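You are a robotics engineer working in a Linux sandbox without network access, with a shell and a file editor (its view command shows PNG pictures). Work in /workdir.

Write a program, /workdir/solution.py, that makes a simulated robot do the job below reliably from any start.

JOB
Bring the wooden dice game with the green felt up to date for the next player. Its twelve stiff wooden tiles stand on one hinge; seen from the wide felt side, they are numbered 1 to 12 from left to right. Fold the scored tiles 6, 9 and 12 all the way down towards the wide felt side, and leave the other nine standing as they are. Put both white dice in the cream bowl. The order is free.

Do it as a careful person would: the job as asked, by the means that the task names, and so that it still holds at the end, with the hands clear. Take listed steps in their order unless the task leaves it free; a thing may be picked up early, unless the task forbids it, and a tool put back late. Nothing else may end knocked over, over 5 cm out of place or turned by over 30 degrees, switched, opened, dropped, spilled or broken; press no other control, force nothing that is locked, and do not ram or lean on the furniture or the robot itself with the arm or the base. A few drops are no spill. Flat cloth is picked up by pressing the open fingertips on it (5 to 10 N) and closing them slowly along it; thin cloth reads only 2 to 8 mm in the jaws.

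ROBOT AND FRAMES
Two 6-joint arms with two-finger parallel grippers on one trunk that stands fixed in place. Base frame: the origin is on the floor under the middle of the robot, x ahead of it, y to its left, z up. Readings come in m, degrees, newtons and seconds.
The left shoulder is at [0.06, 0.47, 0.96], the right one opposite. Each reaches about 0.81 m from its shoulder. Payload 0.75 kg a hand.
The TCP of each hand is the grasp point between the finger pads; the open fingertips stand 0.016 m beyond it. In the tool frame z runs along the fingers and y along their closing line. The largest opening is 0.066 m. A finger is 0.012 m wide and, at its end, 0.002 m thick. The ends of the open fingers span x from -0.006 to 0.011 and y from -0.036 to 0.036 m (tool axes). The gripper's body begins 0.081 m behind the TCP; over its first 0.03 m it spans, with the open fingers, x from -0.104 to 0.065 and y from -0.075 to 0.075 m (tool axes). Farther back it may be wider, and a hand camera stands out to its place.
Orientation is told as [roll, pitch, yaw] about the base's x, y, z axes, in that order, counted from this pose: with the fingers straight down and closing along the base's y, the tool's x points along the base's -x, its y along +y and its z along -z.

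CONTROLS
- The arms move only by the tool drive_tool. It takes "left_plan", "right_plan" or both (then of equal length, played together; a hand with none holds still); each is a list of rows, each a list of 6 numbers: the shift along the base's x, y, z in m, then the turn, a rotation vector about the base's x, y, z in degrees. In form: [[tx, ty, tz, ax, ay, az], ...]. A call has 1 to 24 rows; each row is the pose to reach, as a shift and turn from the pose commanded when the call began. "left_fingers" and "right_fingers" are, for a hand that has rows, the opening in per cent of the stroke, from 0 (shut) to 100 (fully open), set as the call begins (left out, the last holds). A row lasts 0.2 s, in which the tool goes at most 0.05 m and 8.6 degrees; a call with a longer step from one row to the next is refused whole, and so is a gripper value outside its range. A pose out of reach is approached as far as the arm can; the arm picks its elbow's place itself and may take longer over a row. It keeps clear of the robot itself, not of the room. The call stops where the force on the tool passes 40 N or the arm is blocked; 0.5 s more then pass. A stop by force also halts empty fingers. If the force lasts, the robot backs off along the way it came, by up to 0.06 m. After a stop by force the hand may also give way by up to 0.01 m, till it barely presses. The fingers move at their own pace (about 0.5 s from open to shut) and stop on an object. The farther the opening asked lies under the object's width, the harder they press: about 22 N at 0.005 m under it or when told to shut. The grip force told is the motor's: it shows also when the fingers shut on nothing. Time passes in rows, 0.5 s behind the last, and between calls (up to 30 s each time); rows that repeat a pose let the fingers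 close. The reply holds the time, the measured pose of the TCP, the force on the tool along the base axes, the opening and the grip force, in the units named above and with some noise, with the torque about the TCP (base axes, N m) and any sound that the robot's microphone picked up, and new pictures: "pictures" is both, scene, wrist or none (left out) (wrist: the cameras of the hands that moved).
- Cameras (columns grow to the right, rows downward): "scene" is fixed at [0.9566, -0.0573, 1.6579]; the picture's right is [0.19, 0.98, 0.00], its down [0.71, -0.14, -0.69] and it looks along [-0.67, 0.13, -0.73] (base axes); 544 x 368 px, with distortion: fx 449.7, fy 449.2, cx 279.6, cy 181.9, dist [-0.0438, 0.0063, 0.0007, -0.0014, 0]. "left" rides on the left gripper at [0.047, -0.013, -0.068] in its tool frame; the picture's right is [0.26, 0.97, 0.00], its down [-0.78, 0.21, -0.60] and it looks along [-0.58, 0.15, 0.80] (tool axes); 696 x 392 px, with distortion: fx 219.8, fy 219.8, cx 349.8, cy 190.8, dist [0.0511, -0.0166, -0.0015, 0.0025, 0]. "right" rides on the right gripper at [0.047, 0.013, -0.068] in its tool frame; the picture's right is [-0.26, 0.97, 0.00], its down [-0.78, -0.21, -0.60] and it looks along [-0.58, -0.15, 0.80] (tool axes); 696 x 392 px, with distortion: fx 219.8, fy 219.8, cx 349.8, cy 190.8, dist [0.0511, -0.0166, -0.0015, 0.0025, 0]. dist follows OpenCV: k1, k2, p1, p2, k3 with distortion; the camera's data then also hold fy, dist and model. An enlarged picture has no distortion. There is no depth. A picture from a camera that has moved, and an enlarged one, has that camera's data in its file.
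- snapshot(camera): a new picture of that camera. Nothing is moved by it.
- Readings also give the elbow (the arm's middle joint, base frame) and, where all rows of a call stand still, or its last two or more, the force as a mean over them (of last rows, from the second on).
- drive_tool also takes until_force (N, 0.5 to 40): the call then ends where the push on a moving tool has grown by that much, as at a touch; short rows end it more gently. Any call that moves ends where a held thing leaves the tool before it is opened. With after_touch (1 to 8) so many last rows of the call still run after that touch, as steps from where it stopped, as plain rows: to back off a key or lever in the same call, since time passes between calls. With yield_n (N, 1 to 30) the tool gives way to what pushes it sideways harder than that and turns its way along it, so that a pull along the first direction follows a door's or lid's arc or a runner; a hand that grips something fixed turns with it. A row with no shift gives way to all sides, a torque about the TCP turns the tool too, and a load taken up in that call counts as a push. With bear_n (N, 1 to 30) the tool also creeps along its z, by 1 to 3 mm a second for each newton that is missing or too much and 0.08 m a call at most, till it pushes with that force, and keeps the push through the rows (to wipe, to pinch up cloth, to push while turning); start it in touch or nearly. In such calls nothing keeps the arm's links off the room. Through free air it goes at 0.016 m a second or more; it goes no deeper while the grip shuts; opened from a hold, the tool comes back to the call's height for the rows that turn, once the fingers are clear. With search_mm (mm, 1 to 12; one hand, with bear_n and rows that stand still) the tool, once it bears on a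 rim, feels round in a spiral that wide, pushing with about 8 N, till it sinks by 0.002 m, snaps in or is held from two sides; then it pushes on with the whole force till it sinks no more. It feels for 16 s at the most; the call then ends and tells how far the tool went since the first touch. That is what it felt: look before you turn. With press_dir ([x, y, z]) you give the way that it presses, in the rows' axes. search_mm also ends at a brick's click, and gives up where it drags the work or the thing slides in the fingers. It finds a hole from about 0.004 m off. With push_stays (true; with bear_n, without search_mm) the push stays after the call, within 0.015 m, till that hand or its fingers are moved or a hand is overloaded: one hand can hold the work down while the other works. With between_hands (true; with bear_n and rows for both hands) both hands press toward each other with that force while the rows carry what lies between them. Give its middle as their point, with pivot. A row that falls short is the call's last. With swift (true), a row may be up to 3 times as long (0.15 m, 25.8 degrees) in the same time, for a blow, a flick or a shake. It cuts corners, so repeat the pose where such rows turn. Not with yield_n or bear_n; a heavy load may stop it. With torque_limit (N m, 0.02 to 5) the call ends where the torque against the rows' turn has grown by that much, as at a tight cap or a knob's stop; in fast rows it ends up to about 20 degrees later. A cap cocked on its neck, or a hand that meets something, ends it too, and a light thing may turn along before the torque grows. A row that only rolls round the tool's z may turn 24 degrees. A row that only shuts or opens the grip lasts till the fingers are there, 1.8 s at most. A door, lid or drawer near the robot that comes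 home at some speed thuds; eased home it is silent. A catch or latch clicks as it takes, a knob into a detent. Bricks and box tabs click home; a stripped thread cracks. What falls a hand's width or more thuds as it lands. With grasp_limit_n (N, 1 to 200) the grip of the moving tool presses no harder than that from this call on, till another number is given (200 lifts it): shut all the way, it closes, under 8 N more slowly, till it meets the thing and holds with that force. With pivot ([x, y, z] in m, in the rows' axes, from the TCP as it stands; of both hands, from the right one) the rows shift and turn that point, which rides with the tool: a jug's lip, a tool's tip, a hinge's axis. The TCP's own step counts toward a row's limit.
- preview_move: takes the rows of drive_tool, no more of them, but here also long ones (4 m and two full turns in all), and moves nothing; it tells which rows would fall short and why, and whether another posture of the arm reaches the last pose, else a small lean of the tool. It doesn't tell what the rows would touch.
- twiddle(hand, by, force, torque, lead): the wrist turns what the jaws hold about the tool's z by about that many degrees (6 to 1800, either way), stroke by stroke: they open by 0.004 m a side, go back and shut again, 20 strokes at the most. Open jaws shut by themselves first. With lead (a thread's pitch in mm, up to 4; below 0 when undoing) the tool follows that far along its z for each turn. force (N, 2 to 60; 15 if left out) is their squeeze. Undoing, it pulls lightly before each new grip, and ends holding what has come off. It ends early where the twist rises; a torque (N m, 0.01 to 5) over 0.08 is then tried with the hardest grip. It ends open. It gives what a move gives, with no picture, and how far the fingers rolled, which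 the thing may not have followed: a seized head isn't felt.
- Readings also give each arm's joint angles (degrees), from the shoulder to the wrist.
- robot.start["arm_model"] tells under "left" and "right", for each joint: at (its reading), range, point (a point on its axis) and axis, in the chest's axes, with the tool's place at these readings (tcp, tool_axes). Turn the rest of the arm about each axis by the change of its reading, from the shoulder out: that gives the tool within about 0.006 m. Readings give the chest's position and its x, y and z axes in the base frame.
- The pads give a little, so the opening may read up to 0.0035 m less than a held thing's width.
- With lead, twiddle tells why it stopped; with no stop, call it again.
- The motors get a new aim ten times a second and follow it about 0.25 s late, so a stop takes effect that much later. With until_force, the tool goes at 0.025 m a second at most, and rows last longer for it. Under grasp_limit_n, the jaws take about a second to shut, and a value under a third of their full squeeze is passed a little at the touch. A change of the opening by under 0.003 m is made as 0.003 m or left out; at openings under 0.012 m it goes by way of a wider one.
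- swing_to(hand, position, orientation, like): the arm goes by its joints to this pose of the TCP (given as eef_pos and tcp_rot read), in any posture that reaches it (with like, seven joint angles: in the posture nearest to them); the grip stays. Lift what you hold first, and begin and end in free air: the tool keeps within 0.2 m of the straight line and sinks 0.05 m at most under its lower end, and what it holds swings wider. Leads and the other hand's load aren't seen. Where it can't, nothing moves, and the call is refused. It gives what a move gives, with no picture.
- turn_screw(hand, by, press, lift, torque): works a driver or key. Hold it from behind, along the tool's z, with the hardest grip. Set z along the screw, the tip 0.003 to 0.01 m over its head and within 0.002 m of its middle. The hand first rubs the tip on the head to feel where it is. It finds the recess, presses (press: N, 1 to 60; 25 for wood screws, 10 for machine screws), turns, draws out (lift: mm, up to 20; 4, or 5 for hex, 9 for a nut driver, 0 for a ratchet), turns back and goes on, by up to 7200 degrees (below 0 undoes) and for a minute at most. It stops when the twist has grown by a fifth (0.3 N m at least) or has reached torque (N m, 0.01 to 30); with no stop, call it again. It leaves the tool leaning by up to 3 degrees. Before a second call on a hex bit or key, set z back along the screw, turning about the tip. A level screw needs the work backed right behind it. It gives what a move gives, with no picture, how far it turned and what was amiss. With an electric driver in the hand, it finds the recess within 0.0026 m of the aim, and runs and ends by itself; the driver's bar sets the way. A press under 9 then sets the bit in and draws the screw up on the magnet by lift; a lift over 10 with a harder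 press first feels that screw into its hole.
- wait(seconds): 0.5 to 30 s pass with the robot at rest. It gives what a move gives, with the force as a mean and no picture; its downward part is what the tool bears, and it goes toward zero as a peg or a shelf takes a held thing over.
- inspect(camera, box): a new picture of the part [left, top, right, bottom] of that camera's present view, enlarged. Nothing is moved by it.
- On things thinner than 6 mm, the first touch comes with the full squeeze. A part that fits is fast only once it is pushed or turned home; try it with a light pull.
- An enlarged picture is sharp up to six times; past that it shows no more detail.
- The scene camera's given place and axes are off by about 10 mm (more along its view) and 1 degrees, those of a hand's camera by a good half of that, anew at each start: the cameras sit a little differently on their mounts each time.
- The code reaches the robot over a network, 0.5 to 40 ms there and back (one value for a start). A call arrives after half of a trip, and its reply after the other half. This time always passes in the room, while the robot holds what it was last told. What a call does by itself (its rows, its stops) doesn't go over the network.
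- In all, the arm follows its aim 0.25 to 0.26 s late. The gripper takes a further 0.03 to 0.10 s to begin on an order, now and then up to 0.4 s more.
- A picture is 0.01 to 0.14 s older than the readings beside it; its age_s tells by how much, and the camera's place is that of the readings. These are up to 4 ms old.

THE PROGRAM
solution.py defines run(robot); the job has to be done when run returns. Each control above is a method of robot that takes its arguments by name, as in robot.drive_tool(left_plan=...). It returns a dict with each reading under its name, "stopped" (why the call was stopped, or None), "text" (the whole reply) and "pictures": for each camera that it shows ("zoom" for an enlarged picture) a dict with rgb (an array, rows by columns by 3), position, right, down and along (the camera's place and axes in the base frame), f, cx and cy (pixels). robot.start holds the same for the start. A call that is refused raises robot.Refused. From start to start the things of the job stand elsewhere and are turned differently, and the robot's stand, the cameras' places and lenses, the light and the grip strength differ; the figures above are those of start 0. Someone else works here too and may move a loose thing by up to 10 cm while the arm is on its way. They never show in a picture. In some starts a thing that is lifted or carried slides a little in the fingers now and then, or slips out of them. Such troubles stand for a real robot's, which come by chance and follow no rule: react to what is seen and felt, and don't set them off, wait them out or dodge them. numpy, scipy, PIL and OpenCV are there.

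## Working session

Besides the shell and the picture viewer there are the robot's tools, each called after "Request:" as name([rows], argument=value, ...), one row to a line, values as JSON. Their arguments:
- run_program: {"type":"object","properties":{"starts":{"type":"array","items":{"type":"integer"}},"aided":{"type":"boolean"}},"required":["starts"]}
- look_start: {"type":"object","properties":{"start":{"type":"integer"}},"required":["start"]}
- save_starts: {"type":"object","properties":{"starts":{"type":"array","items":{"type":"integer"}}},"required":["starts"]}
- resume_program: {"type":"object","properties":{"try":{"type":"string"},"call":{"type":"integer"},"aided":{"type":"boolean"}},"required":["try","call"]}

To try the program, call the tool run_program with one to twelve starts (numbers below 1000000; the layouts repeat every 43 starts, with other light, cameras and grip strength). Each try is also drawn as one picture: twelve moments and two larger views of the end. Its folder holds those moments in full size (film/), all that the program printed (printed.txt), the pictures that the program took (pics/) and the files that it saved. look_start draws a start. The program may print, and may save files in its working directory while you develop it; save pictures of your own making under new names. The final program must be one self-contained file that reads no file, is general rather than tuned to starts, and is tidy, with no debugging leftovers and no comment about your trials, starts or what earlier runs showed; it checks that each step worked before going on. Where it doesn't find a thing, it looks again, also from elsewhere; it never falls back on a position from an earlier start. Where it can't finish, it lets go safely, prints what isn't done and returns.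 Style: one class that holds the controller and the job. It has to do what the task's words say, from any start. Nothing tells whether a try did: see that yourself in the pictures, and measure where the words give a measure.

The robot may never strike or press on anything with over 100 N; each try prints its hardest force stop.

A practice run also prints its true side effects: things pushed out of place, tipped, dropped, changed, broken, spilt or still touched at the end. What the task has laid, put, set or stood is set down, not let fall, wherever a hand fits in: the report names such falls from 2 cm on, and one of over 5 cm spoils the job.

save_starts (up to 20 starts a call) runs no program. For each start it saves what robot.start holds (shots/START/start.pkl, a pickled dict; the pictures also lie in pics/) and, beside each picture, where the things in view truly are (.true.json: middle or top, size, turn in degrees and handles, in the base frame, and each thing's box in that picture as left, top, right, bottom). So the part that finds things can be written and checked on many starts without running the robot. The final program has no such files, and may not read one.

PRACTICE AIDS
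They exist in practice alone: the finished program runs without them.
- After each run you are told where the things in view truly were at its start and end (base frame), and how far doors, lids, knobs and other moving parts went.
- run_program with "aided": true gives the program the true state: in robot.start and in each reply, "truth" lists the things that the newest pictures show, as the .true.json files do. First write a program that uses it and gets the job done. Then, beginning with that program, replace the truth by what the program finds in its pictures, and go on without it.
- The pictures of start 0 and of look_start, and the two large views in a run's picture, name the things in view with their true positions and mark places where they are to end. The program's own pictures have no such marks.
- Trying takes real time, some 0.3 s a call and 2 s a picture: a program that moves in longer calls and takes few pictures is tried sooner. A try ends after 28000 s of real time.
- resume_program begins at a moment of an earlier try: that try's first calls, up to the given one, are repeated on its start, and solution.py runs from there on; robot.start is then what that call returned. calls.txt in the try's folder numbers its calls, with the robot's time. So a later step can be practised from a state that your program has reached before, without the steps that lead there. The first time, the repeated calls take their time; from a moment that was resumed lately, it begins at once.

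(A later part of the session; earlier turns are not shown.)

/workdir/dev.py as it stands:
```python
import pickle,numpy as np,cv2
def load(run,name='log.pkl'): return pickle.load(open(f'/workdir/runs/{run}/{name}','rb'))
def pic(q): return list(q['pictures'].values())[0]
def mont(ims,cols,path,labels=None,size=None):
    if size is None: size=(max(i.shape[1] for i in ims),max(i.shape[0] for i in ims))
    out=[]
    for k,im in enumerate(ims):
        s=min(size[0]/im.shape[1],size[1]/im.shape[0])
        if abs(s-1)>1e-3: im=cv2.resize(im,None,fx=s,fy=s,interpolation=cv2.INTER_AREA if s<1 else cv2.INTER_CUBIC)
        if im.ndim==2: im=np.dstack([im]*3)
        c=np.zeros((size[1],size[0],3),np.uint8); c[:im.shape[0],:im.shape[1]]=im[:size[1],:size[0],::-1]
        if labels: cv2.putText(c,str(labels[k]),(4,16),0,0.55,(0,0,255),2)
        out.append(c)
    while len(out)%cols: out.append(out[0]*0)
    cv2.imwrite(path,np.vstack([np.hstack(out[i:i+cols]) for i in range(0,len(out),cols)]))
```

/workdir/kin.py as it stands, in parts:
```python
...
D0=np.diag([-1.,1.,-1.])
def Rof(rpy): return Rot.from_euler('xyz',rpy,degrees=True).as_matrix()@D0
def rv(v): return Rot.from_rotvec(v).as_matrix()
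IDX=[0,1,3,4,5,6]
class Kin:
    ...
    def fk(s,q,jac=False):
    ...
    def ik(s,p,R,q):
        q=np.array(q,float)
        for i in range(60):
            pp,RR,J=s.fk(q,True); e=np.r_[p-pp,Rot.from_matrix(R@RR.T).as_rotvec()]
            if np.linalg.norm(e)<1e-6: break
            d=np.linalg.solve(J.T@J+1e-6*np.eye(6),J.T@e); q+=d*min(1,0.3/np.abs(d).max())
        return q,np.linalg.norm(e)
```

```bash
cd /workdir; cat > an1.py <<'E'
from dev import *; from kin import *
import sys
np.set_printoptions(linewidth=200,precision=2,suppress=True)
st,L=load(sys.argv[1])
K={h:Kin(st,h) for h in('left','right')}
prev=None;n=0
for tag,h,(p,R),q in L:
    k=K[h]; qm=np.radians(q[h+'_joint angles'])[IDX]
    pf,Rf=k.fk(qm); pm=np.array(q[h+'_eef_pos'])
    qm2,_=k.ik(pm,Rof(q[h+'_tcp_rot']),qm)
    qc,e=k.ik(p,R,qm)
    if prev is None: prev=qc
    if h=='right' and (tag!='small' or n<36): print(tag[0],'dq',np.round(np.degrees(qc-prev),1),'e',np.degrees(qm-qc),'fk',np.round((pf-pm)*1000,0),'ep',np.round((pm-p)*1000,1),'F',np.round(q[h+'_contact_force']))
    prev=qc;n+=1
E
python3 an1.py 004_start1 | sed 's/  */ /g'
```

```text
b dq [0. 0. 0. 0. 0. 0.] e [-0.33 -0.72 -0.08 0.28 0.26 -0.1 ] fk [-0. -0. 0.] ep [-1.1 -2.3 4.5] F [2. 1. 7.]
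b dq [ -9.2 9.8 -0.4 15.3 -30.1 -58.5] e [-0.14 -0.41 1.06 0.32 0.42 -0.3 ] fk [ 0. -0. -1.] ep [-4.7 -2.6 -3.7] F [-13. -8. -7.]
w dq [ 0. 0. -0. -0. 0. 0.] e [-0.14 -0.31 0.86 0.52 0.32 -0.4 ] fk [-1. 0. -0.] ep [-3.4 -2. -3.4] F [-13. -7. -6.]
s dq [-0. -0. -0.5 -0.1 0.6 0.1] e [-0.14 -0.28 1.2 0.57 -0.24 -0.5 ] fk [-0. 0. -0.] ep [-2.9 -1.9 -5.1] F [-14. -7. -8.]
s dq [-0. -0. -0.5 -0.1 0.6 0.1] e [-0.14 -0.26 1.14 0.62 -0.2 -0.6 ] fk [-0. 0. 0.] ep [-3. -1.5 -5.3] F [-11. -7. -8.]
s dq [-0. -0. -0.6 -0. 0.6 0.1] e [-0.14 -0.25 1.2 0.67 -0.16 -0.7 ] fk [-0. 0. -0.] ep [-3.2 -1.5 -5.6] F [-13. -6. -7.]
s dq [-0. -0. -0.6 -0. 0.6 0.1] e [-0.14 -0.24 1.26 0.72 -0.32 -0.69] fk [-0. 0. 0.] ep [-2.9 -1.3 -6.1] F [-13. -7. -8.]
s dq [-0. -0. -0.6 -0. 0.6 0.1] e [-0.14 -0.23 1.12 0.67 -0.19 -0.69] fk [-0. 0. 0.] ep [-3.1 -1.1 -5.2] F [-12. -8. -8.]
s dq [-0. 0. -0.6 -0. 0.6 0.1] e [-0.14 -0.23 1.1 0.71 -0.15 -0.69] fk [-1. 0. -0.] ep [-2.7 -1.3 -4.9] F [-13. -7. -9.]
s dq [ 0. -0. 0.6 0. -0.6 -0.1] e [-0.24 -0.23 0.42 0.67 0.31 -0.59] fk [ 0. -0. 0.] ep [-2.3 -1.1 -1.6] F [-3. -2. 2.]
s dq [ 0. 0. 0.6 0. -0.6 -0.1] e [-0.24 -0.14 0.06 0.62 0.28 -0.49] fk [ 0. -0. -0.] ep [-1.2 -0.4 0.8] F [3. 3. 6.]
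s dq [ 0. 0. 0.6 0. -0.6 -0.1] e [-0.24 -0.15 0.1 0.57 0.34 -0.4 ] fk [ 0. -0. -1.] ep [-1.3 -0.6 0.8] F [4. 2. 7.]
s dq [ 0. 0. 0.6 0. -0.6 -0.1] e [-0.24 -0.16 0.04 0.52 0.4 -0.3 ] fk [ 0. -0. -0.] ep [-1.3 -0.9 1. ] F [4. 2. 7.]
s dq [ 0. 0. 0.5 0.1 -0.6 -0.1] e [-0.24 -0.18 0.1 0.47 0.36 -0.4 ] fk [-0. -0. -0.] ep [-1.1 -1. 0.7] F [4. 3. 8.]
s dq [ 0. 0. 0.5 0.1 -0.6 -0.1] e [-0.24 -0.21 0.16 0.52 0.32 -0.4 ] fk [-0. -0. -0.] ep [-1.2 -1.1 0.7] F [4. 2. 9.]
s dq [ 0. 0. 0.5 0.1 -0.6 -0.1] e [-0.24 -0.24 0.13 0.47 0.38 -0.4 ] fk [-0. -0. -0.] ep [-1.2 -1. 0.8] F [4. 2. 6.]
s dq [ 0. 0. 0.5 0.1 -0.6 -0.1] e [-0.24 -0.28 0.2 0.51 0.34 -0.39] fk [ 0. -1. -0.] ep [-1.6 -0.9 0.7] F [4. 2. 7.]
s dq [ 0. 0. 0.5 0.1 -0.6 -0.1] e [-0.24 -0.32 0.08 0.46 0.29 -0.39] fk [ 0. -0. 0.] ep [-1.3 -1. 1.8] F [3. 2. 8.]
s dq [ 0. 0. 0.5 0.1 -0.6 -0.1] e [-0.24 -0.37 0.27 0.5 0.24 -0.39] fk [ 0. -0. 0.] ep [-1.9 -1.3 0.9] F [3. 2. 8.]
b dq [-16.5 16.9 -39.9 -0.1 40.8 -20. ] e [-0.17 -0.03 0.62 0.74 -0.02 0.08] fk [ 0. -0. -0.] ep [-1.5 0.7 -2.5] F [-21. -6. -13.]
w dq [ 0. 0. -0. -0. 0. -0.] e [-0.27 0.27 -0.08 0.74 0.48 -0.02] fk [-0. -0. -0.] ep [-0.6 0.1 -1.7] F [-21. -6. -13.]
s dq [ 0.4 0.2 -0.4 -0.1 0.1 0.4] e [-0.53 0.14 0.19 0.7 0.39 -0.39] fk [-0. -0. 0.] ep [-0.4 -2.2 -2.5] F [-23. -7. -14.]
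s dq [ 0.4 0.2 -0.4 -0.1 0.1 0.4] e [-0.5 0.2 0.27 0.67 0.3 -0.35] fk [-0. -0. -1.] ep [-0.2 -2. -2.5] F [-23. -7. -16.]
s dq [ 0.4 0.2 -0.4 -0.1 0.1 0.4] e [-0.56 -0.04 0.57 0.73 0.21 -0.41] fk [-0. -0. -0.] ep [-0.8 -2.5 -2.3] F [-22. -7. -14.]
s dq [ 0.4 0.3 -0.4 -0.1 0.1 0.4] e [-0.51 0. 0.57 0.7 0.2 -0.38] fk [-0. 0. -0.] ep [-0.5 -2.8 -2.6] F [-23. -7. -14.]
s dq [ 0.4 0.3 -0.4 -0.1 0.1 0.4] e [-0.57 0.04 0.59 0.66 0.2 -0.34] fk [-0. -1. -1.] ep [-0.5 -2.4 -2.9] F [-17. -5. -9.]
s dq [ 0.4 0.3 -0.4 -0.1 0.1 0.4] e [-0.53 -0.02 0.53 0.73 0.08 -0.4 ] fk [ 0. -0. 0.] ep [-0.5 -2.1 -2.8] F [-24. -7. -14.]
s dq [-0.4 -0.3 0.4 0.1 -0.1 -0.4] e [-0.17 0.24 0.09 0.66 0.4 -0.04] fk [-0. 0. 0.] ep [-0.8 0.4 -2.8] F [-22. -6. -14.]
s dq [-0.4 -0.3 0.4 0.1 -0.1 -0.4] e [-0.21 0.6 -0.23 0.6 0.4 -0.08] fk [-0. 0. -0.] ep [ 0.6 0.1 -3.6] F [12. 4. 10.]
s dq [-0.4 -0.3 0.4 0.1 -0.1 -0.4] e [-0.16 0.86 -0.53 0.53 0.51 0.09] fk [ 0. -0. -1.] ep [ 1.1 1. -3.9] F [12. 4. 10.]
s dq [-0.4 -0.2 0.4 0.1 -0.1 -0.4] e [-0.2 1.1 -0.63 0.47 0.6 0.05] fk [ 0. -0. -0.] ep [ 1.7 0.4 -5.9] F [13. 4. 10.]
s dq [-0.4 -0.2 0.4 0.1 -0.1 -0.4] e [-0.23 1.34 -0.41 0.5 0.49 -0.09] fk [ 0. -0. -0.] ep [ 2.1 0.5 -8.9] F [17. 5. 10.]
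s dq [-0.4 -0.2 0.4 0.1 -0.1 -0.4] e [-0.17 1.57 -0.18 0.44 0.48 -0.02] fk [-0. 0. -1.] ep [ 2.7 0.5 -11.9] F [21. 6. 11.]
s dq [-0.4 -0.2 0.4 0.1 -0.1 -0.4] e [-0.31 1.69 -0.23 0.47 0.46 -0.06] fk [-0. -1. 0.] ep [ 3.4 0.4 -13.4] F [16. 4. 7.]
s dq [-0.4 -0.2 0.3 0.1 -0.1 -0.4] e [-0.14 1.91 -0.48 0.51 0.53 0.01] fk [-0. 0. 0.] ep [ 3.9 1.1 -13.9] F [24. 6. 12.]
s dq [-0.4 -0.2 0.3 0.1 -0.1 -0.4] e [-0.18 2.12 -0.31 0.44 0.6 -0.02] fk [-0. -0. 0.] ep [ 4.2 1.1 -16.7] F [26. 7. 12.]
b dq [ -2.1 -48. 59.9 -6.1 -22.3 31.5] e [-0.58 1.03 -0.76 1.1 0.58 -1.19] fk [ 0. -0. -0.] ep [ 2.3 1.5 -0.8] F [10. 3. 8.]
w dq [-0. 0. -0. 0. 0. -0.] e [-0.68 0.73 -0.46 1. 0.48 -1.09] fk [-0. -0. 0.] ep [ 1.8 0.4 -1.3] F [10. 2. 8.]
b dq [ 42.6 31.9 -35. -6.6 14.1 29.1] e [-0.17 -0.98 1.69 -0.02 -0.79 0.14] fk [-0. -0. -1.] ep [-1.4 -4.1 -1.6] F [ -9. -12. -11.]
w dq [ 0. 0. -0. -0. 0. 0.] e [-0.07 -0.78 1.29 -0.02 -0.59 0.14] fk [ 0. -0. -0.] ep [-1.5 -2.8 -1. ] F [ -8. -12. -9.]
b dq [-54.4 -12.1 9.7 9.3 4.5 -55.8] e [-0.29 -0.38 0.68 0.6 0.02 0.15] fk [-0. -0. 0.] ep [-2.5 0.6 -1.9] F [-11. 0. -11.]
w dq [-0. -0. 0. 0. 0. -0.] e [-0.49 -0.28 0.58 0.7 0.02 0.05] fk [-0. -0. -0.] ep [-1.9 -0.3 -1.3] F [-11. 2. -11.]
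b dq [ 29.4 26. -21.9 -5.8 -4.6 37.4] e [-0.26 -0.74 1.68 0.53 -0.44 -0.32] fk [-0. 0. -0.] ep [-3.6 -2.7 -2.9] F [-17. -9. -10.]
w dq [ 0. 0. -0. -0. 0. -0.] e [-0.16 -0.44 1.18 0.43 -0.24 -0.12] fk [-0. -0. 0.] ep [-2.8 -1.3 -3.1] F [-16. -9. -9.]
b dq [ 2.7 -14.4 9.3 -0.2 11.6 14.4] e [-0.11 1.2 0.07 0.29 -0.32 -0.2 ] fk [-0. -0. 0.] ep [ 3.9 2.7 -8.3] F [15. 9. 9.]
w dq [-0. 0. -0. -0. 0. -0.] e [-0.11 1.1 0.17 0.19 -0.22 -0.2 ] fk [-0. -0. -0.] ep [ 2.9 2. -8.1] F [14. 9. 8.]
b dq [ 4.2 4.6 0.3 -6. -21.8 2.1] e [-0.38 -0.69 0.24 0.75 0.27 -0.42] fk [ 0. -0. 0.] ep [-2.4 -2. 3.3] F [2. 1. 7.]
w dq [ 0. 0. -0. -0. 0. 0.] e [-0.18 -0.59 0.44 0.35 -0.13 -0.22] fk [-0. -0. -0.] ep [-1.3 -1.2 2.1] F [ 2. -0. 6.]
b dq [ -7.8 13.7 -18.2 15.6 -2.7 -38.9] e [-0.33 -0.32 1.18 0.56 0.07 -0.09] fk [-0. -0. 0.] ep [-2.2 -2.6 -4.8] F [-20. -11. -11.]
w dq [ 0. -0. 0. -0. -0. 0.] e [-0.33 -0.12 0.98 0.86 0.07 -0.69] fk [-0. 0. -0.] ep [-1.7 -1.5 -4.6] F [-19. -9. -10.]
b dq [ 8.5 -5.1 4.5 -20.4 0.6 43.4] e [-0.34 1.35 1.08 0.64 -1.27 -0.69] fk [-0. -0. -0.] ep [ 5. 2.7 -17.9] F [18. 13. 7.]
w dq [ 0. -0. 0. -0. -0. 0.] e [-0.34 1.35 1.18 0.44 -1.27 -0.59] fk [ 0. -0. -1.] ep [ 4.8 2.4 -17.8] F [16. 11. 6.]
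b dq [-32.7 -35.7 29.7 11.3 31.9 -19.1] e [-0.18 0.89 -0.43 0.4 -0.1 -0.24] fk [-0. -0. -0.] ep [ 4.3 0.9 -1.2] F [11. 1. 10.]
```

```bash
cd /workdir
cat > solution.py <<'E'
import pickle
E
cat kin.py >> solution.py
cat >> solution.py <<'E'
LOG=[]
class C:
    def __init__(s,robot):
        s.r=robot; s.last=robot.start
        s.cmd={h:(np.array(robot.start[h+'_eef_pos']),Rof(robot.start[h+'_tcp_rot'])) for h in('left','right')}
    def go(s,h,p,R,fingers=None,v=0.03,hold=0,**kw):
        p0,R0=s.cmd[h]; d=np.array(p)-p0; w=Rot.from_matrix(R@R0.T).as_rotvec(degrees=True)
        n=int(max(1,np.ceil(np.linalg.norm(d)/v),np.ceil(np.linalg.norm(w)/7)))
        rows=[list(np.r_[d,w]*(i+1)/n) for i in range(n)]; rows+= [rows[-1]]*hold
        a={h+'_plan':rows}
        if fingers is not None: a[h+'_fingers']=fingers
        s.last=s.r.drive_tool(**a,**kw); s.cmd[h]=(np.array(p),R)
        if s.last['stopped']: print(s.last['stopped'])
    def to(s,h,p,R,fingers=None,it=2):
        s.go(h,p,R,fingers,hold=2 if fingers is not None else 0)
        for i in range(it):
            e=p-np.array(s.last[h+'_eef_pos'])
            if np.linalg.norm(e)<0.003: break
            s.go(h,s.cmd[h][0]+e,R)
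    def snap(s,cam,tag):
        q=s.r.snapshot(camera=cam); LOG.append((tag,dict(s.last),q)); return q
    def zoom(s,cam,box,tag):
        q=s.r.inspect(camera=cam,box=box); LOG.append((tag,dict(s.last),q)); return q
def ori(az,tilt,roll=0):
    a=np.radians(az); return rv(np.radians(tilt)*np.array([np.sin(a),-np.cos(a),0]))@rv([0,0,np.radians(roll)])@D0
def run(robot):
    c=C(robot); rng=np.random.default_rng(int(robot.start['right_eef_pos'][0]*1e4))
    T={t['name']:t for t in robot.start['truth']}
    dice=[np.array(t['centre']) for t in robot.start['truth'] if t['name']=='dice']
    SH={'left':np.array([0.06,0.47,0.96]),'right':np.array([0.06,-0.47,0.96])}
    def plan(h,p,roll=None,extra=0):
        d=p-SH[h]; az=np.degrees(np.arctan2(d[1],d[0]))
        for tilt in range(0,70,2):
            R=ori(az,tilt+extra,az if roll is None else roll)
            if np.linalg.norm(p-0.2*R[:,2]-SH[h])<0.58: break
        return R
    home={h:c.cmd[h] for h in SH}
    c.to('left',np.array([0.3,0.47,1.17]),D0)
    g=np.array(T['dice game']['centre']); h='right'
    t=lambda n: np.array([g[0]-0.085,g[1]-0.143+0.026*(n-1),0.99])
    for p,f,roll in [(t(7)+[0,0,0.2],100,0),(t(7)+[0.05,0,0.16],0,0),(t(12)+[0,0,0.07],None,0),(t(9)+[0,0,0.06],None,0),(t(6)+[0,0,0.06],None,0),(t(6)+[-0.02,0,0.04],None,0),(t(6)+[0.08,0,0.08],None,0),(t(9)+[0.05,0,0.12],None,45),(t(3)+[0.0,0,0.12],None,-30),(t(9)+[-0.06,0,0.1],None,0)]:
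        c.to(h,p,plan(h,p,roll),f); c.snap(h,'game')
    b=np.array(T['bowl']['centre'])
    for h in('right','left'):
        sg=1 if h=='left' else -1
        p=np.array([0.33,sg*0.12,1.2]); c.to(h,p,plan(h,p),100); c.snap(h,'survey')
        p=np.array([0.36,sg*0.1,1.10]); c.to(h,p,plan(h,p,extra=10)); c.snap(h,'open'); c.zoom(h,[230,90,470,225],'openz')
        c.to(h,p,plan(h,p,extra=10),50); c.snap(h,'half')
        c.to(h,p,plan(h,p,extra=10),0); c.snap(h,'shut')
        for d in dice:
            if np.linalg.norm(d-SH[h])<0.64 and np.linalg.norm(d-SH[h])<np.linalg.norm(d-SH[h]*[1,-1,1])+0.05:
                R=plan(h,d+[0,0,0.02])
                for k,up in enumerate([0.14,0.07]):
                    c.to(h,d-up*R[:,2],R,100); c.snap(h,'die'); c.zoom(h,[270,50,430,140] if k==0 else [270,70,430,160],'diez')
                c.to(h,d-0.16*R[:,2],R)
        if np.linalg.norm(b-SH[h])<0.72:
            R=plan(h,b)
            for up in(0.18,0.1):
                c.to(h,b-up*R[:,2],R,25); c.snap(h,'bowl')
            c.to(h,b-0.2*R[:,2],R)
        c.to(h,np.array([0.3,sg*0.47,1.17]),D0)
    pickle.dump((robot.start,LOG),open('log.pkl','wb'))
E
```

```text
(no output)
```

Request:
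run_program(starts=[0,6,10,26], aided=true)

```text
start 0: the program ran to its end; ended at 93 s after 108 calls; force stops 0; side effects: none; picture: runs/005_start0/film.png
truly, at the start (base frame, m): number twelve tile middle [0.439, -0.09, 0.967], turned to -0.0 degrees (shut 0.0, open 120.0); number nine tile middle [0.439, -0.168, 0.967], turned to -0.0 degrees (shut 0.0, open 120.0); number six tile middle [0.439, -0.246, 0.967], turned to -0.0 degrees (shut 0.0, open 120.0); dice middle [0.392, 0.062, 0.928], turned -105.0 degrees; bowl middle [0.547, 0.049, 0.951], turned -76.0 degrees; dice middle [0.38, 0.165, 0.928], turned -136.0 degrees; number seven tile middle [0.439, -0.22, 0.967], turned to -0.0 degrees (shut 0.0, open 120.0); number eight tile middle [0.439, -0.194, 0.967], turned to -0.0 degrees (shut 0.0, open 120.0); number five tile middle [0.439, -0.272, 0.967], turned to -0.0 degrees (shut 0.0, open 120.0); number ten tile middle [0.439, -0.142, 0.967], turned to -0.0 degrees (shut 0.0, open 120.0); number four tile middle [0.439, -0.298, 0.967], turned to -0.0 degrees (shut 0.0, open 120.0); number eleven tile middle [0.439, -0.116, 0.967], turned to -0.0 degrees (shut 0.0, open 120.0); number three tile middle [0.439, -0.324, 0.967], turned to -0.0 degrees (shut 0.0, open 120.0); number two tile middle [0.439, -0.35, 0.967], turned to -0.0 degrees (shut 0.0, open 120.0); number one tile middle [0.439, -0.376, 0.967], turned to -0.0 degrees (shut 0.0, open 120.0); dice game middle [0.516, -0.233, 0.937], turned 90.0 degrees
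truly, at the end (base frame, m): number twelve tile middle [0.439, -0.09, 0.967], turned to -0.0 degrees (shut 0.0, open 120.0); number nine tile middle [0.439, -0.168, 0.967], turned to -0.0 degrees (shut 0.0, open 120.0); number six tile middle [0.439, -0.246, 0.967], turned to -0.0 degrees (shut 0.0, open 120.0); dice middle [0.392, 0.062, 0.928], turned -105.0 degrees; bowl middle [0.545, 0.051, 0.951], turned -77.0 degrees; dice middle [0.38, 0.165, 0.928], turned -136.0 degrees; number one tile middle [0.439, -0.376, 0.967], turned to -0.0 degrees (shut 0.0, open 120.0); number two tile middle [0.439, -0.35, 0.967], turned to -0.0 degrees (shut 0.0, open 120.0); number three tile middle [0.439, -0.324, 0.967], turned to -0.0 degrees (shut 0.0, open 120.0); number four tile middle [0.439, -0.298, 0.967], turned to -0.0 degrees (shut 0.0, open 120.0); number five tile middle [0.439, -0.272, 0.967], turned to -0.0 degrees (shut 0.0, open 120.0); number seven tile middle [0.439, -0.22, 0.967], turned to -0.0 degrees (shut 0.0, open 120.0); number eight tile middle [0.439, -0.194, 0.967], turned to -0.0 degrees (shut 0.0, open 120.0); dice game middle [0.516, -0.233, 0.937], turned 90.0 degrees; number ten tile middle [0.439, -0.142, 0.967], turned to -0.0 degrees (shut 0.0, open 120.0); number eleven tile middle [0.439, -0.116, 0.967], turned to -0.0 degrees (shut 0.0, open 120.0)
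truly, parts that move: number twelve tile turns from 0 (shut) to 120 (open) degrees: -0 at the start, -0 to -0 on the way, -0 at the end; number nine tile turns from 0 (shut) to 120 (open) degrees: -0 at the start, -0 to -0 on the way, -0 at the end; number six tile turns from 0 (shut) to 120 (open) degrees: -0 at the start, -0 to -0 on the way, -0 at the end; number seven tile turns from 0 (shut) to 120 (open) degrees: -0 at the start, -0 to -0 on the way, -0 at the end; number eight tile turns from 0 (shut) to 120 (open) degrees: -0 at the start, -0 to -0 on the way, -0 at the end; number five tile turns from 0 (shut) to 120 (open) degrees: -0 at the start, -0 to -0 on the way, -0 at the end; number ten tile turns from 0 (shut) to 120 (open) degrees: -0 at the start, -0 to -0 on the way, -0 at the end; number four tile turns from 0 (shut) to 120 (open) degrees: -0 at the start, -0 to -0 on the way, -0 at the end

start 6: the program ran to its end; ended at 91 s after 102 calls; force stops 0; side effects: none; picture: runs/005_start6/film.png
truly, at the start (base frame, m): number twelve tile middle [0.53, -0.09, 0.967], turned to -0.0 degrees (shut 0.0, open 120.0); number nine tile middle [0.53, -0.168, 0.967], turned to -0.0 degrees (shut 0.0, open 120.0); number six tile middle [0.53, -0.246, 0.967], turned to -0.0 degrees (shut 0.0, open 120.0); dice middle [0.47, 0.088, 0.928], turned 118.0 degrees; bowl middle [0.61, 0.13, 0.951], turned 4.0 degrees; dice middle [0.498, 0.212, 0.928], turned -58.0 degrees; number eight tile middle [0.53, -0.194, 0.967], turned to -0.0 degrees (shut 0.0, open 120.0); number seven tile middle [0.53, -0.22, 0.967], turned to -0.0 degrees (shut 0.0, open 120.0); number ten tile middle [0.53, -0.142, 0.967], turned to -0.0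 degrees (shut 0.0, open 120.0); number five tile middle [0.53, -0.272, 0.967], turned to -0.0 degrees (shut 0.0, open 120.0); number eleven tile middle [0.53, -0.116, 0.967], turned to -0.0 degrees (shut 0.0, open 120.0); number four tile middle [0.53, -0.298, 0.967], turned to -0.0 degrees (shut 0.0, open 120.0); number three tile middle [0.53, -0.324, 0.967], turned to -0.0 degrees (shut 0.0, open 120.0); number two tile middle [0.53, -0.35, 0.967], turned to -0.0 degrees (shut 0.0, open 120.0); number one tile middle [0.53, -0.376, 0.967], turned to -0.0 degrees (shut 0.0, open 120.0); dice game middle [0.607, -0.233, 0.937], turned 90.0 degrees
truly, at the end (base frame, m): number twelve tile middle [0.53, -0.09, 0.967], turned to -0.0 degrees (shut 0.0, open 120.0); number nine tile middle [0.53, -0.168, 0.967], turned to -0.0 degrees (shut 0.0, open 120.0); number six tile middle [0.53, -0.246, 0.967], turned to -0.0 degrees (shut 0.0, open 120.0); dice middle [0.47, 0.088, 0.928], turned 118.0 degrees; bowl middle [0.61, 0.13, 0.951], turned 4.0 degrees; dice middle [0.498, 0.212, 0.928], turned -58.0 degrees; number one tile middle [0.53, -0.376, 0.967], turned to -0.0 degrees (shut 0.0, open 120.0); number two tile middle [0.53, -0.35, 0.967], turned to -0.0 degrees (shut 0.0, open 120.0); number three tile middle [0.53, -0.324, 0.967], turned to -0.0 degrees (shut 0.0, open 120.0); number four tile middle [0.53, -0.298, 0.967], turned to -0.0 degrees (shut 0.0, open 120.0); number five tile middle [0.53, -0.272, 0.967], turned to -0.0 degrees (shut 0.0, open 120.0); number seven tile middle [0.53, -0.22, 0.967], turned to -0.0 degrees (shut 0.0, open 120.0); number eight tile middle [0.53, -0.194, 0.967], turned to -0.0 degrees (shut 0.0, open 120.0)
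truly, parts that move: number twelve tile turns from 0 (shut) to 120 (open) degrees: -0 at the start, -0 to -0 on the way, -0 at the end; number nine tile turns from 0 (shut) to 120 (open) degrees: -0 at the start, -0 to -0 on the way, -0 at the end; number six tile turns from 0 (shut) to 120 (open) degrees: -0 at the start, -0 to -0 on the way, -0 at the end; number eight tile turns from 0 (shut) to 120 (open) degrees: -0 at the start, -0 to -0 on the way, -0 at the end; number seven tile turns from 0 (shut) to 120 (open) degrees: -0 at the start, -0 to -0 on the way, -0 at the end; number ten tile turns from 0 (shut) to 120 (open) degrees: -0 at the start, -0 to -0 on the way, -0 at the end; number five tile turns from 0 (shut) to 120 (open) degrees: -0 at the start, -0 to -0 on the way, -0 at the end; number eleven tile turns from 0 (shut) to 120 (open) degrees: -0 at the start, -0 to -0 on the way, -0 at the end

start 10: the program ran to its end; ended at 103 s after 113 calls; force stops 0; side effects: none; picture: runs/005_start10/film.png
truly, at the start (base frame, m): number twelve tile middle [0.423, -0.243, 0.967], turned to -0.0 degrees (shut 0.0, open 120.0); number nine tile middle [0.423, -0.321, 0.967], turned to -0.0 degrees (shut 0.0, open 120.0); number six tile middle [0.423, -0.399, 0.967], turned to -0.0 degrees (shut 0.0, open 120.0); dice middle [0.312, -0.241, 0.928], turned -19.0 degrees; bowl middle [0.415, -0.047, 0.951], turned -77.0 degrees; dice middle [0.422, 0.065, 0.928], turned 138.0 degrees; number eight tile middle [0.423, -0.347, 0.967], turned to -0.0 degrees (shut 0.0, open 120.0); number seven tile middle [0.423, -0.373, 0.967], turned to -0.0 degrees (shut 0.0, open 120.0); number ten tile middle [0.423, -0.295, 0.967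], turned to -0.0 degrees (shut 0.0, open 120.0); number eleven tile middle [0.423, -0.269, 0.967], turned to -0.0 degrees (shut 0.0, open 120.0); number five tile middle [0.423, -0.425, 0.967], turned to -0.0 degrees (shut 0.0, open 120.0); number four tile middle [0.423, -0.451, 0.967], turned to -0.0 degrees (shut 0.0, open 120.0); number three tile middle [0.423, -0.477, 0.967], turned to -0.0 degrees (shut 0.0, open 120.0); number two tile middle [0.423, -0.503, 0.967], turned to -0.0 degrees (shut 0.0, open 120.0); number one tile middle [0.423, -0.529, 0.967], turned to -0.0 degrees (shut 0.0, open 120.0); dice game middle [0.5, -0.386, 0.937], turned 90.0 degrees
truly, at the end (base frame, m): number twelve tile middle [0.423, -0.243, 0.967], turned to -0.0 degrees (shut 0.0, open 120.0); number nine tile middle [0.423, -0.321, 0.967], turned to -0.0 degrees (shut 0.0, open 120.0); number six tile middle [0.423, -0.399, 0.967], turned to -0.0 degrees (shut 0.0, open 120.0); dice middle [0.312, -0.241, 0.928], turned -19.0 degrees; bowl middle [0.415, -0.047, 0.951], turned -77.0 degrees; dice middle [0.422, 0.065, 0.928], turned 138.0 degrees; number three tile middle [0.423, -0.477, 0.967], turned to -0.0 degrees (shut 0.0, open 120.0); number four tile middle [0.423, -0.451, 0.967], turned to -0.0 degrees (shut 0.0, open 120.0); number two tile middle [0.423, -0.503, 0.967], turned to -0.0 degrees (shut 0.0, open 120.0); number five tile middle [0.423, -0.425, 0.967], turned to -0.0 degrees (shut 0.0, open 120.0); number one tile middle [0.423, -0.529, 0.967], turned to -0.0 degrees (shut 0.0, open 120.0); number seven tile middle [0.423, -0.373, 0.967], turned to -0.0 degrees (shut 0.0, open 120.0); number eight tile middle [0.423, -0.347, 0.967], turned to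 -0.0 degrees (shut 0.0, open 120.0); number ten tile middle [0.423, -0.295, 0.967], turned to -0.0 degrees (shut 0.0, open 120.0); number eleven tile middle [0.423, -0.269, 0.967], turned to -0.0 degrees (shut 0.0, open 120.0); dice game middle [0.5, -0.386, 0.937], turned 90.0 degrees
truly, parts that move: number twelve tile turns from 0 (shut) to 120 (open) degrees: -0 at the start, -0 to -0 on the way, -0 at the end; number nine tile turns from 0 (shut) to 120 (open) degrees: -0 at the start, -0 to -0 on the way, -0 at the end; number six tile turns from 0 (shut) to 120 (open) degrees: -0 at the start, -0 to -0 on the way, -0 at the end; number eight tile turns from 0 (shut) to 120 (open) degrees: -0 at the start, -0 to -0 on the way, -0 at the end; number seven tile turns from 0 (shut) to 120 (open) degrees: -0 at the start, -0 to -0 on the way, -0 at the end; number ten tile turns from 0 (shut) to 120 (open) degrees: -0 at the start, -0 to -0 on the way, -0 at the end; number eleven tile turns from 0 (shut) to 120 (open) degrees: -0 at the start, -0 to -0 on the way, -0 at the end; number five tile turns from 0 (shut) to 120 (open) degrees: -0 at the start, -0 to -0 on the way, -0 at the end

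start 26: the program ran to its end; ended at 78 s after 94 calls; force stops 0; side effects: none; picture: runs/005_start26/film.png
truly, at the start (base frame, m): number twelve tile middle [0.423, -0.241, 0.967], turned to -0.0 degrees (shut 0.0, open 120.0); number nine tile middle [0.423, -0.319, 0.967], turned to -0.0 degrees (shut 0.0, open 120.0); number six tile middle [0.423, -0.397, 0.967], turned to -0.0 degrees (shut 0.0, open 120.0); dice middle [0.318, -0.06, 0.928], turned 105.0 degrees; bowl middle [0.573, -0.116, 0.951], turned 89.0 degrees; dice middle [0.47, 0.094, 0.928], turned 148.0 degrees; number ten tile middle [0.423, -0.293, 0.967], turned to -0.0 degrees (shut 0.0, open 120.0); number eight tile middle [0.423, -0.345, 0.967], turned to -0.0 degrees (shut 0.0, open 120.0); number eleven tile middle [0.423, -0.267, 0.967], turned to -0.0 degrees (shut 0.0, open 120.0); number seven tile middle [0.423, -0.371, 0.967], turned to -0.0 degrees (shut 0.0, open 120.0); number five tile middle [0.423, -0.423, 0.967], turned to -0.0 degrees (shut 0.0, open 120.0); number four tile middle [0.423, -0.449, 0.967], turned to -0.0 degrees (shut 0.0, open 120.0); number three tile middle [0.423, -0.475, 0.967], turned to -0.0 degrees (shut 0.0, open 120.0); number two tile middle [0.423, -0.501, 0.967], turned to -0.0 degrees (shut 0.0, open 120.0); number one tile middle [0.423, -0.527, 0.967], turned to -0.0 degrees (shut 0.0, open 120.0); dice game middle [0.5, -0.384, 0.937], turned 90.0 degrees
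truly, at the end (base frame, m): number twelve tile middle [0.423, -0.241, 0.967], turned to -0.0 degrees (shut 0.0, open 120.0); number nine tile middle [0.423, -0.319, 0.967], turned to -0.0 degrees (shut 0.0, open 120.0); number six tile middle [0.423, -0.397, 0.967], turned to -0.0 degrees (shut 0.0, open 120.0); dice middle [0.318, -0.06, 0.928], turned 105.0 degrees; bowl middle [0.573, -0.116, 0.951], turned 89.0 degrees; dice middle [0.47, 0.094, 0.928], turned 148.0 degrees; number three tile middle [0.423, -0.475, 0.967], turned to -0.0 degrees (shut 0.0, open 120.0); number four tile middle [0.423, -0.449, 0.967], turned to -0.0 degrees (shut 0.0, open 120.0); number two tile middle [0.423, -0.501, 0.967], turned to -0.0 degrees (shut 0.0, open 120.0); number five tile middle [0.423, -0.423, 0.967], turned to -0.0 degrees (shut 0.0, open 120.0); number one tile middle [0.423, -0.527, 0.967], turned to -0.0 degrees (shut 0.0, open 120.0); number seven tile middle [0.423, -0.371, 0.967], turned to -0.0 degrees (shut 0.0, open 120.0); number eight tile middle [0.423, -0.345, 0.967], turned to -0.0 degrees (shut 0.0, open 120.0); number ten tile middle [0.423, -0.293, 0.967], turned to -0.0 degrees (shut 0.0, open 120.0); number eleven tile middle [0.423, -0.267, 0.967], turned to -0.0 degrees (shut 0.0, open 120.0); dice game middle [0.5, -0.384, 0.937], turned 90.0 degrees
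truly, parts that move: number twelve tile turns from 0 (shut) to 120 (open) degrees: -0 at the start, -0 to -0 on the way, -0 at the end; number nine tile turns from 0 (shut) to 120 (open) degrees: -0 at the start, -0 to -0 on the way, -0 at the end; number six tile turns from 0 (shut) to 120 (open) degrees: -0 at the start, -0 to -0 on the way, -0 at the end; number ten tile turns from 0 (shut) to 120 (open) degrees: -0 at the start, -0 to -0 on the way, -0 at the end; number eight tile turns from 0 (shut) to 120 (open) degrees: -0 at the start, -0 to -0 on the way, -0 at the end; number eleven tile turns from 0 (shut) to 120 (open) degrees: -0 at the start, -0 to -0 on the way, -0 at the end; number seven tile turns from 0 (shut) to 120 (open) degrees: -0 at the start, -0 to -0 on the way, -0 at the end; number five tile turns from 0 (shut) to 120 (open) degrees: -0 at the start, -0 to -0 on the way, -0 at the end
```

```bash
cd /workdir
python3 - <<'E'
from dev import *
ims=[];lab=[]
for s in(6,26):
    st,L=load(f'005_start{s}')
    G=[x for x in L if x[0]=='game']
    for i in([0,2,5,6] if s==6 else [1,3]): ims.append(pic(G[i][2])['rgb']); lab.append(f'{s} game{i}')
    for t in(['survey','bowl'] if s==6 else['survey','openz','diez','bowl']):
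        x=[x for x in L if x[0]==t][-1]; ims.append(pic(x[2])['rgb']); lab.append(f'{s} {t}')
mont(ims,3,'v1.png',lab,size=(600,338))
E
```

```text
(no output)
```

View /workdir/v1.png

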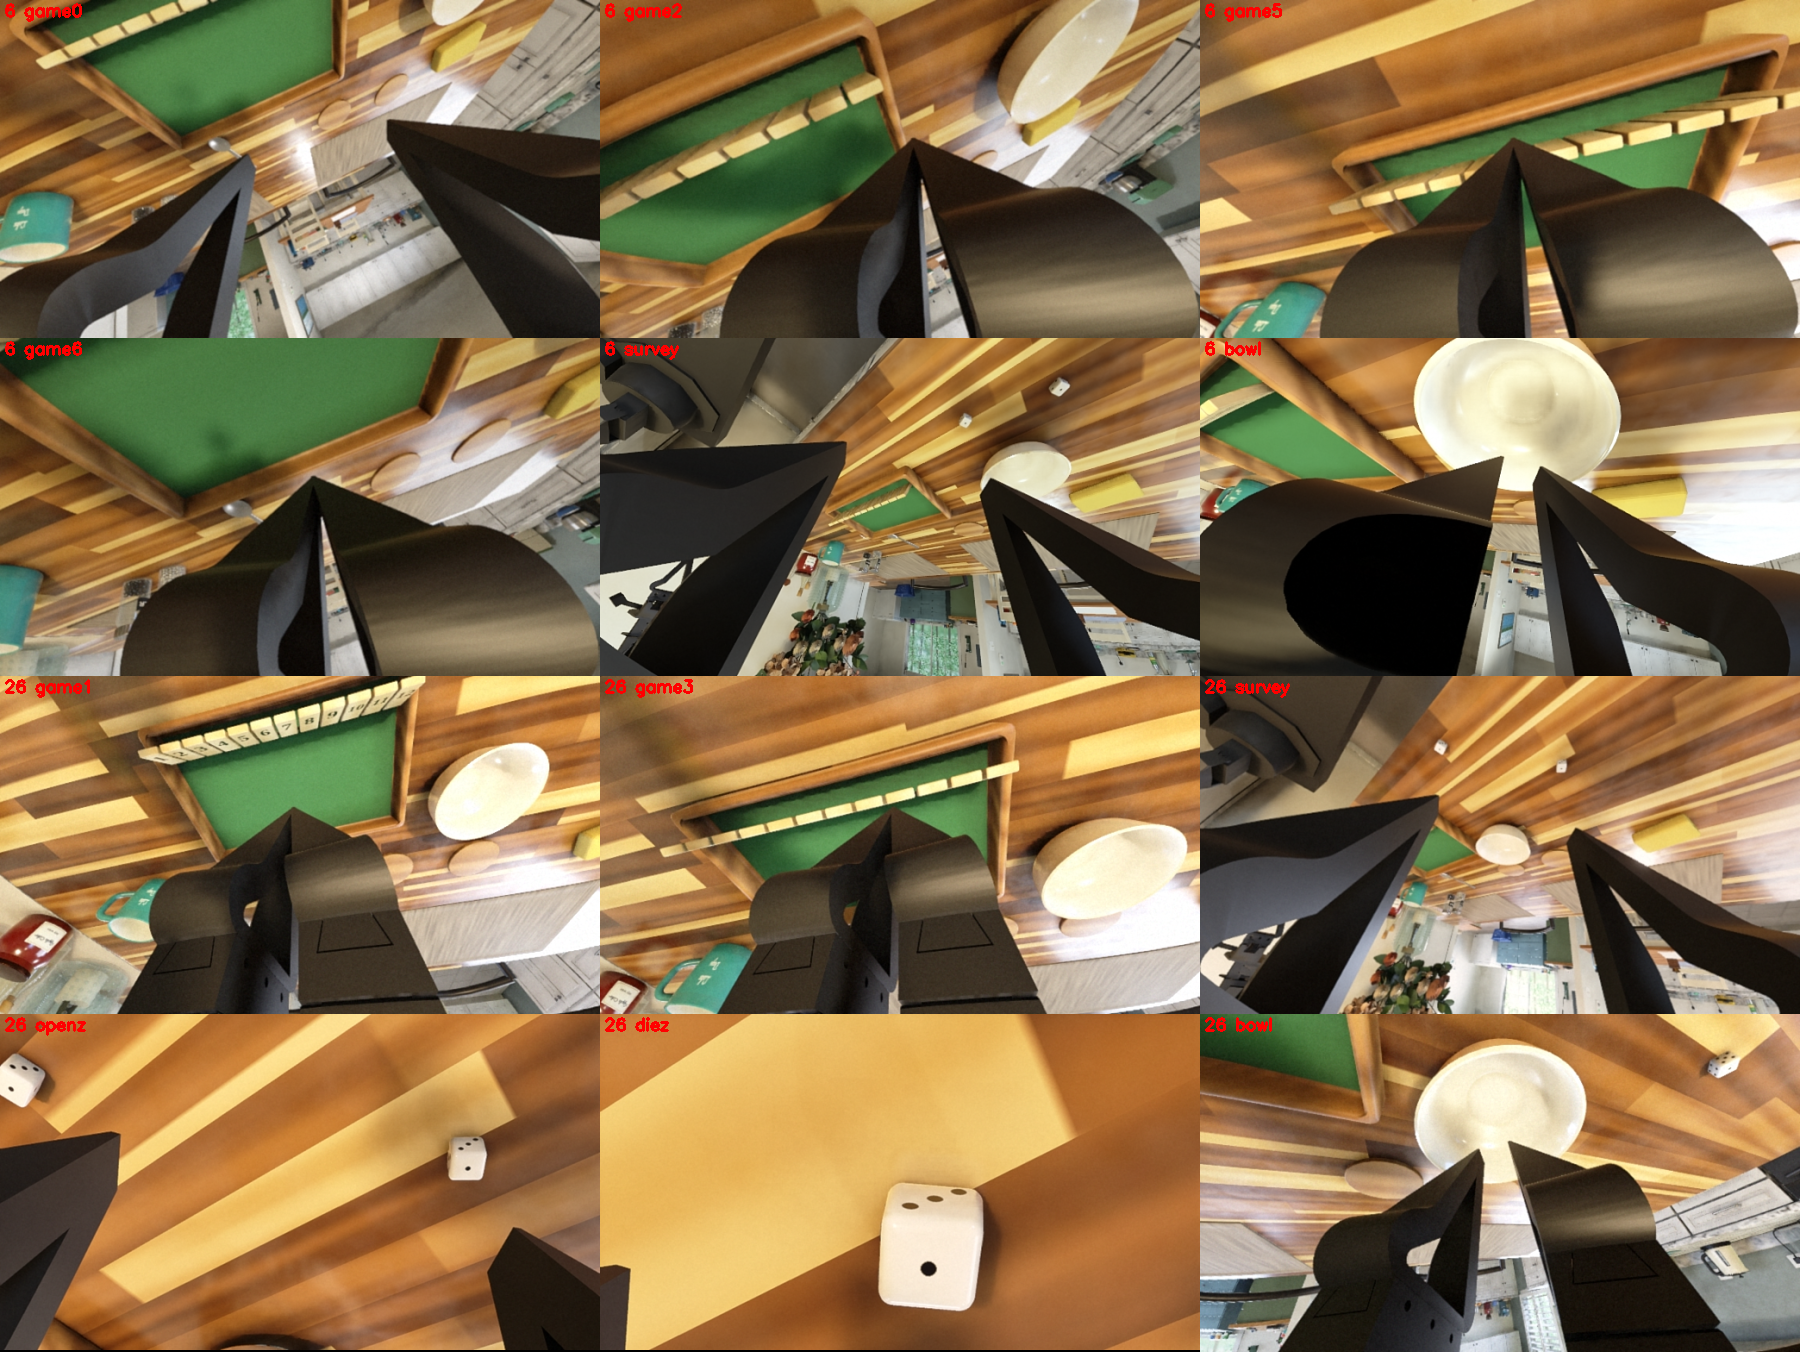

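```bash
cd /workdir; python3 - <<'E'
from dev import *; from kin import *
np.set_printoptions(linewidth=200,precision=3,suppress=True)
A={'left':[],'right':[]}
for s in range(30):
    d=pickle.load(open(f'shots/{s}/start.pkl','rb'))
    for h in A:
        p=d['pictures'][h]; R=Rof(d[h+'_tcp_rot'])
        A[h].append(np.r_[R.T@(p['position']-d[h+'_eef_pos']),R.T@p['along'],p['f'],p['cx'],p['cy'],p['dist'][:2]])
for h in A: a=np.array(A[h]); print(h,'\n',a.min(0),'\n',a.max(0))
ims=[];lab=[]
for s in(0,10):
    st,L=load(f'005_start{s}')
    for t in ['open','half','shut']: print(t,[ (x[1]['right_opening'],x[1]['left_opening']) for x in L if x[0]==t])
    for x in [x for x in L if x[0]=='openz']:
        im=pic(x[2])['rgb']; ims.append((255*(im/255.)**0.5).astype(np.uint8)); lab.append(s)
mont(ims,2,'v1.png',lab)
E
```

```text
left 
 [  0.047  -0.013  -0.068  -0.578   0.152   0.801 219.8   349.8   190.8     0.051  -0.017] 
 [  0.048  -0.012  -0.067  -0.575   0.155   0.804 219.8   349.8   190.8     0.051  -0.017]
right 
 [  0.045   0.012  -0.068  -0.578  -0.154   0.802 219.8   349.8   190.8     0.051  -0.017] 
 [  0.048   0.013  -0.064  -0.575  -0.151   0.804 219.8   349.8   190.8     0.051  -0.017]
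open [(0.0658, 0.066), (0.0161, 0.066)]
half [(0.0326, 0.066), (0.0161, 0.0331)]
shut [(0.0, 0.066), (0.0161, 0.0)]
open [(0.0656, 0.066), (0.0164, 0.066)]
half [(0.0324, 0.066), (0.0164, 0.0328)]
shut [(0.0, 0.066), (0.0164, 0.0)]
```

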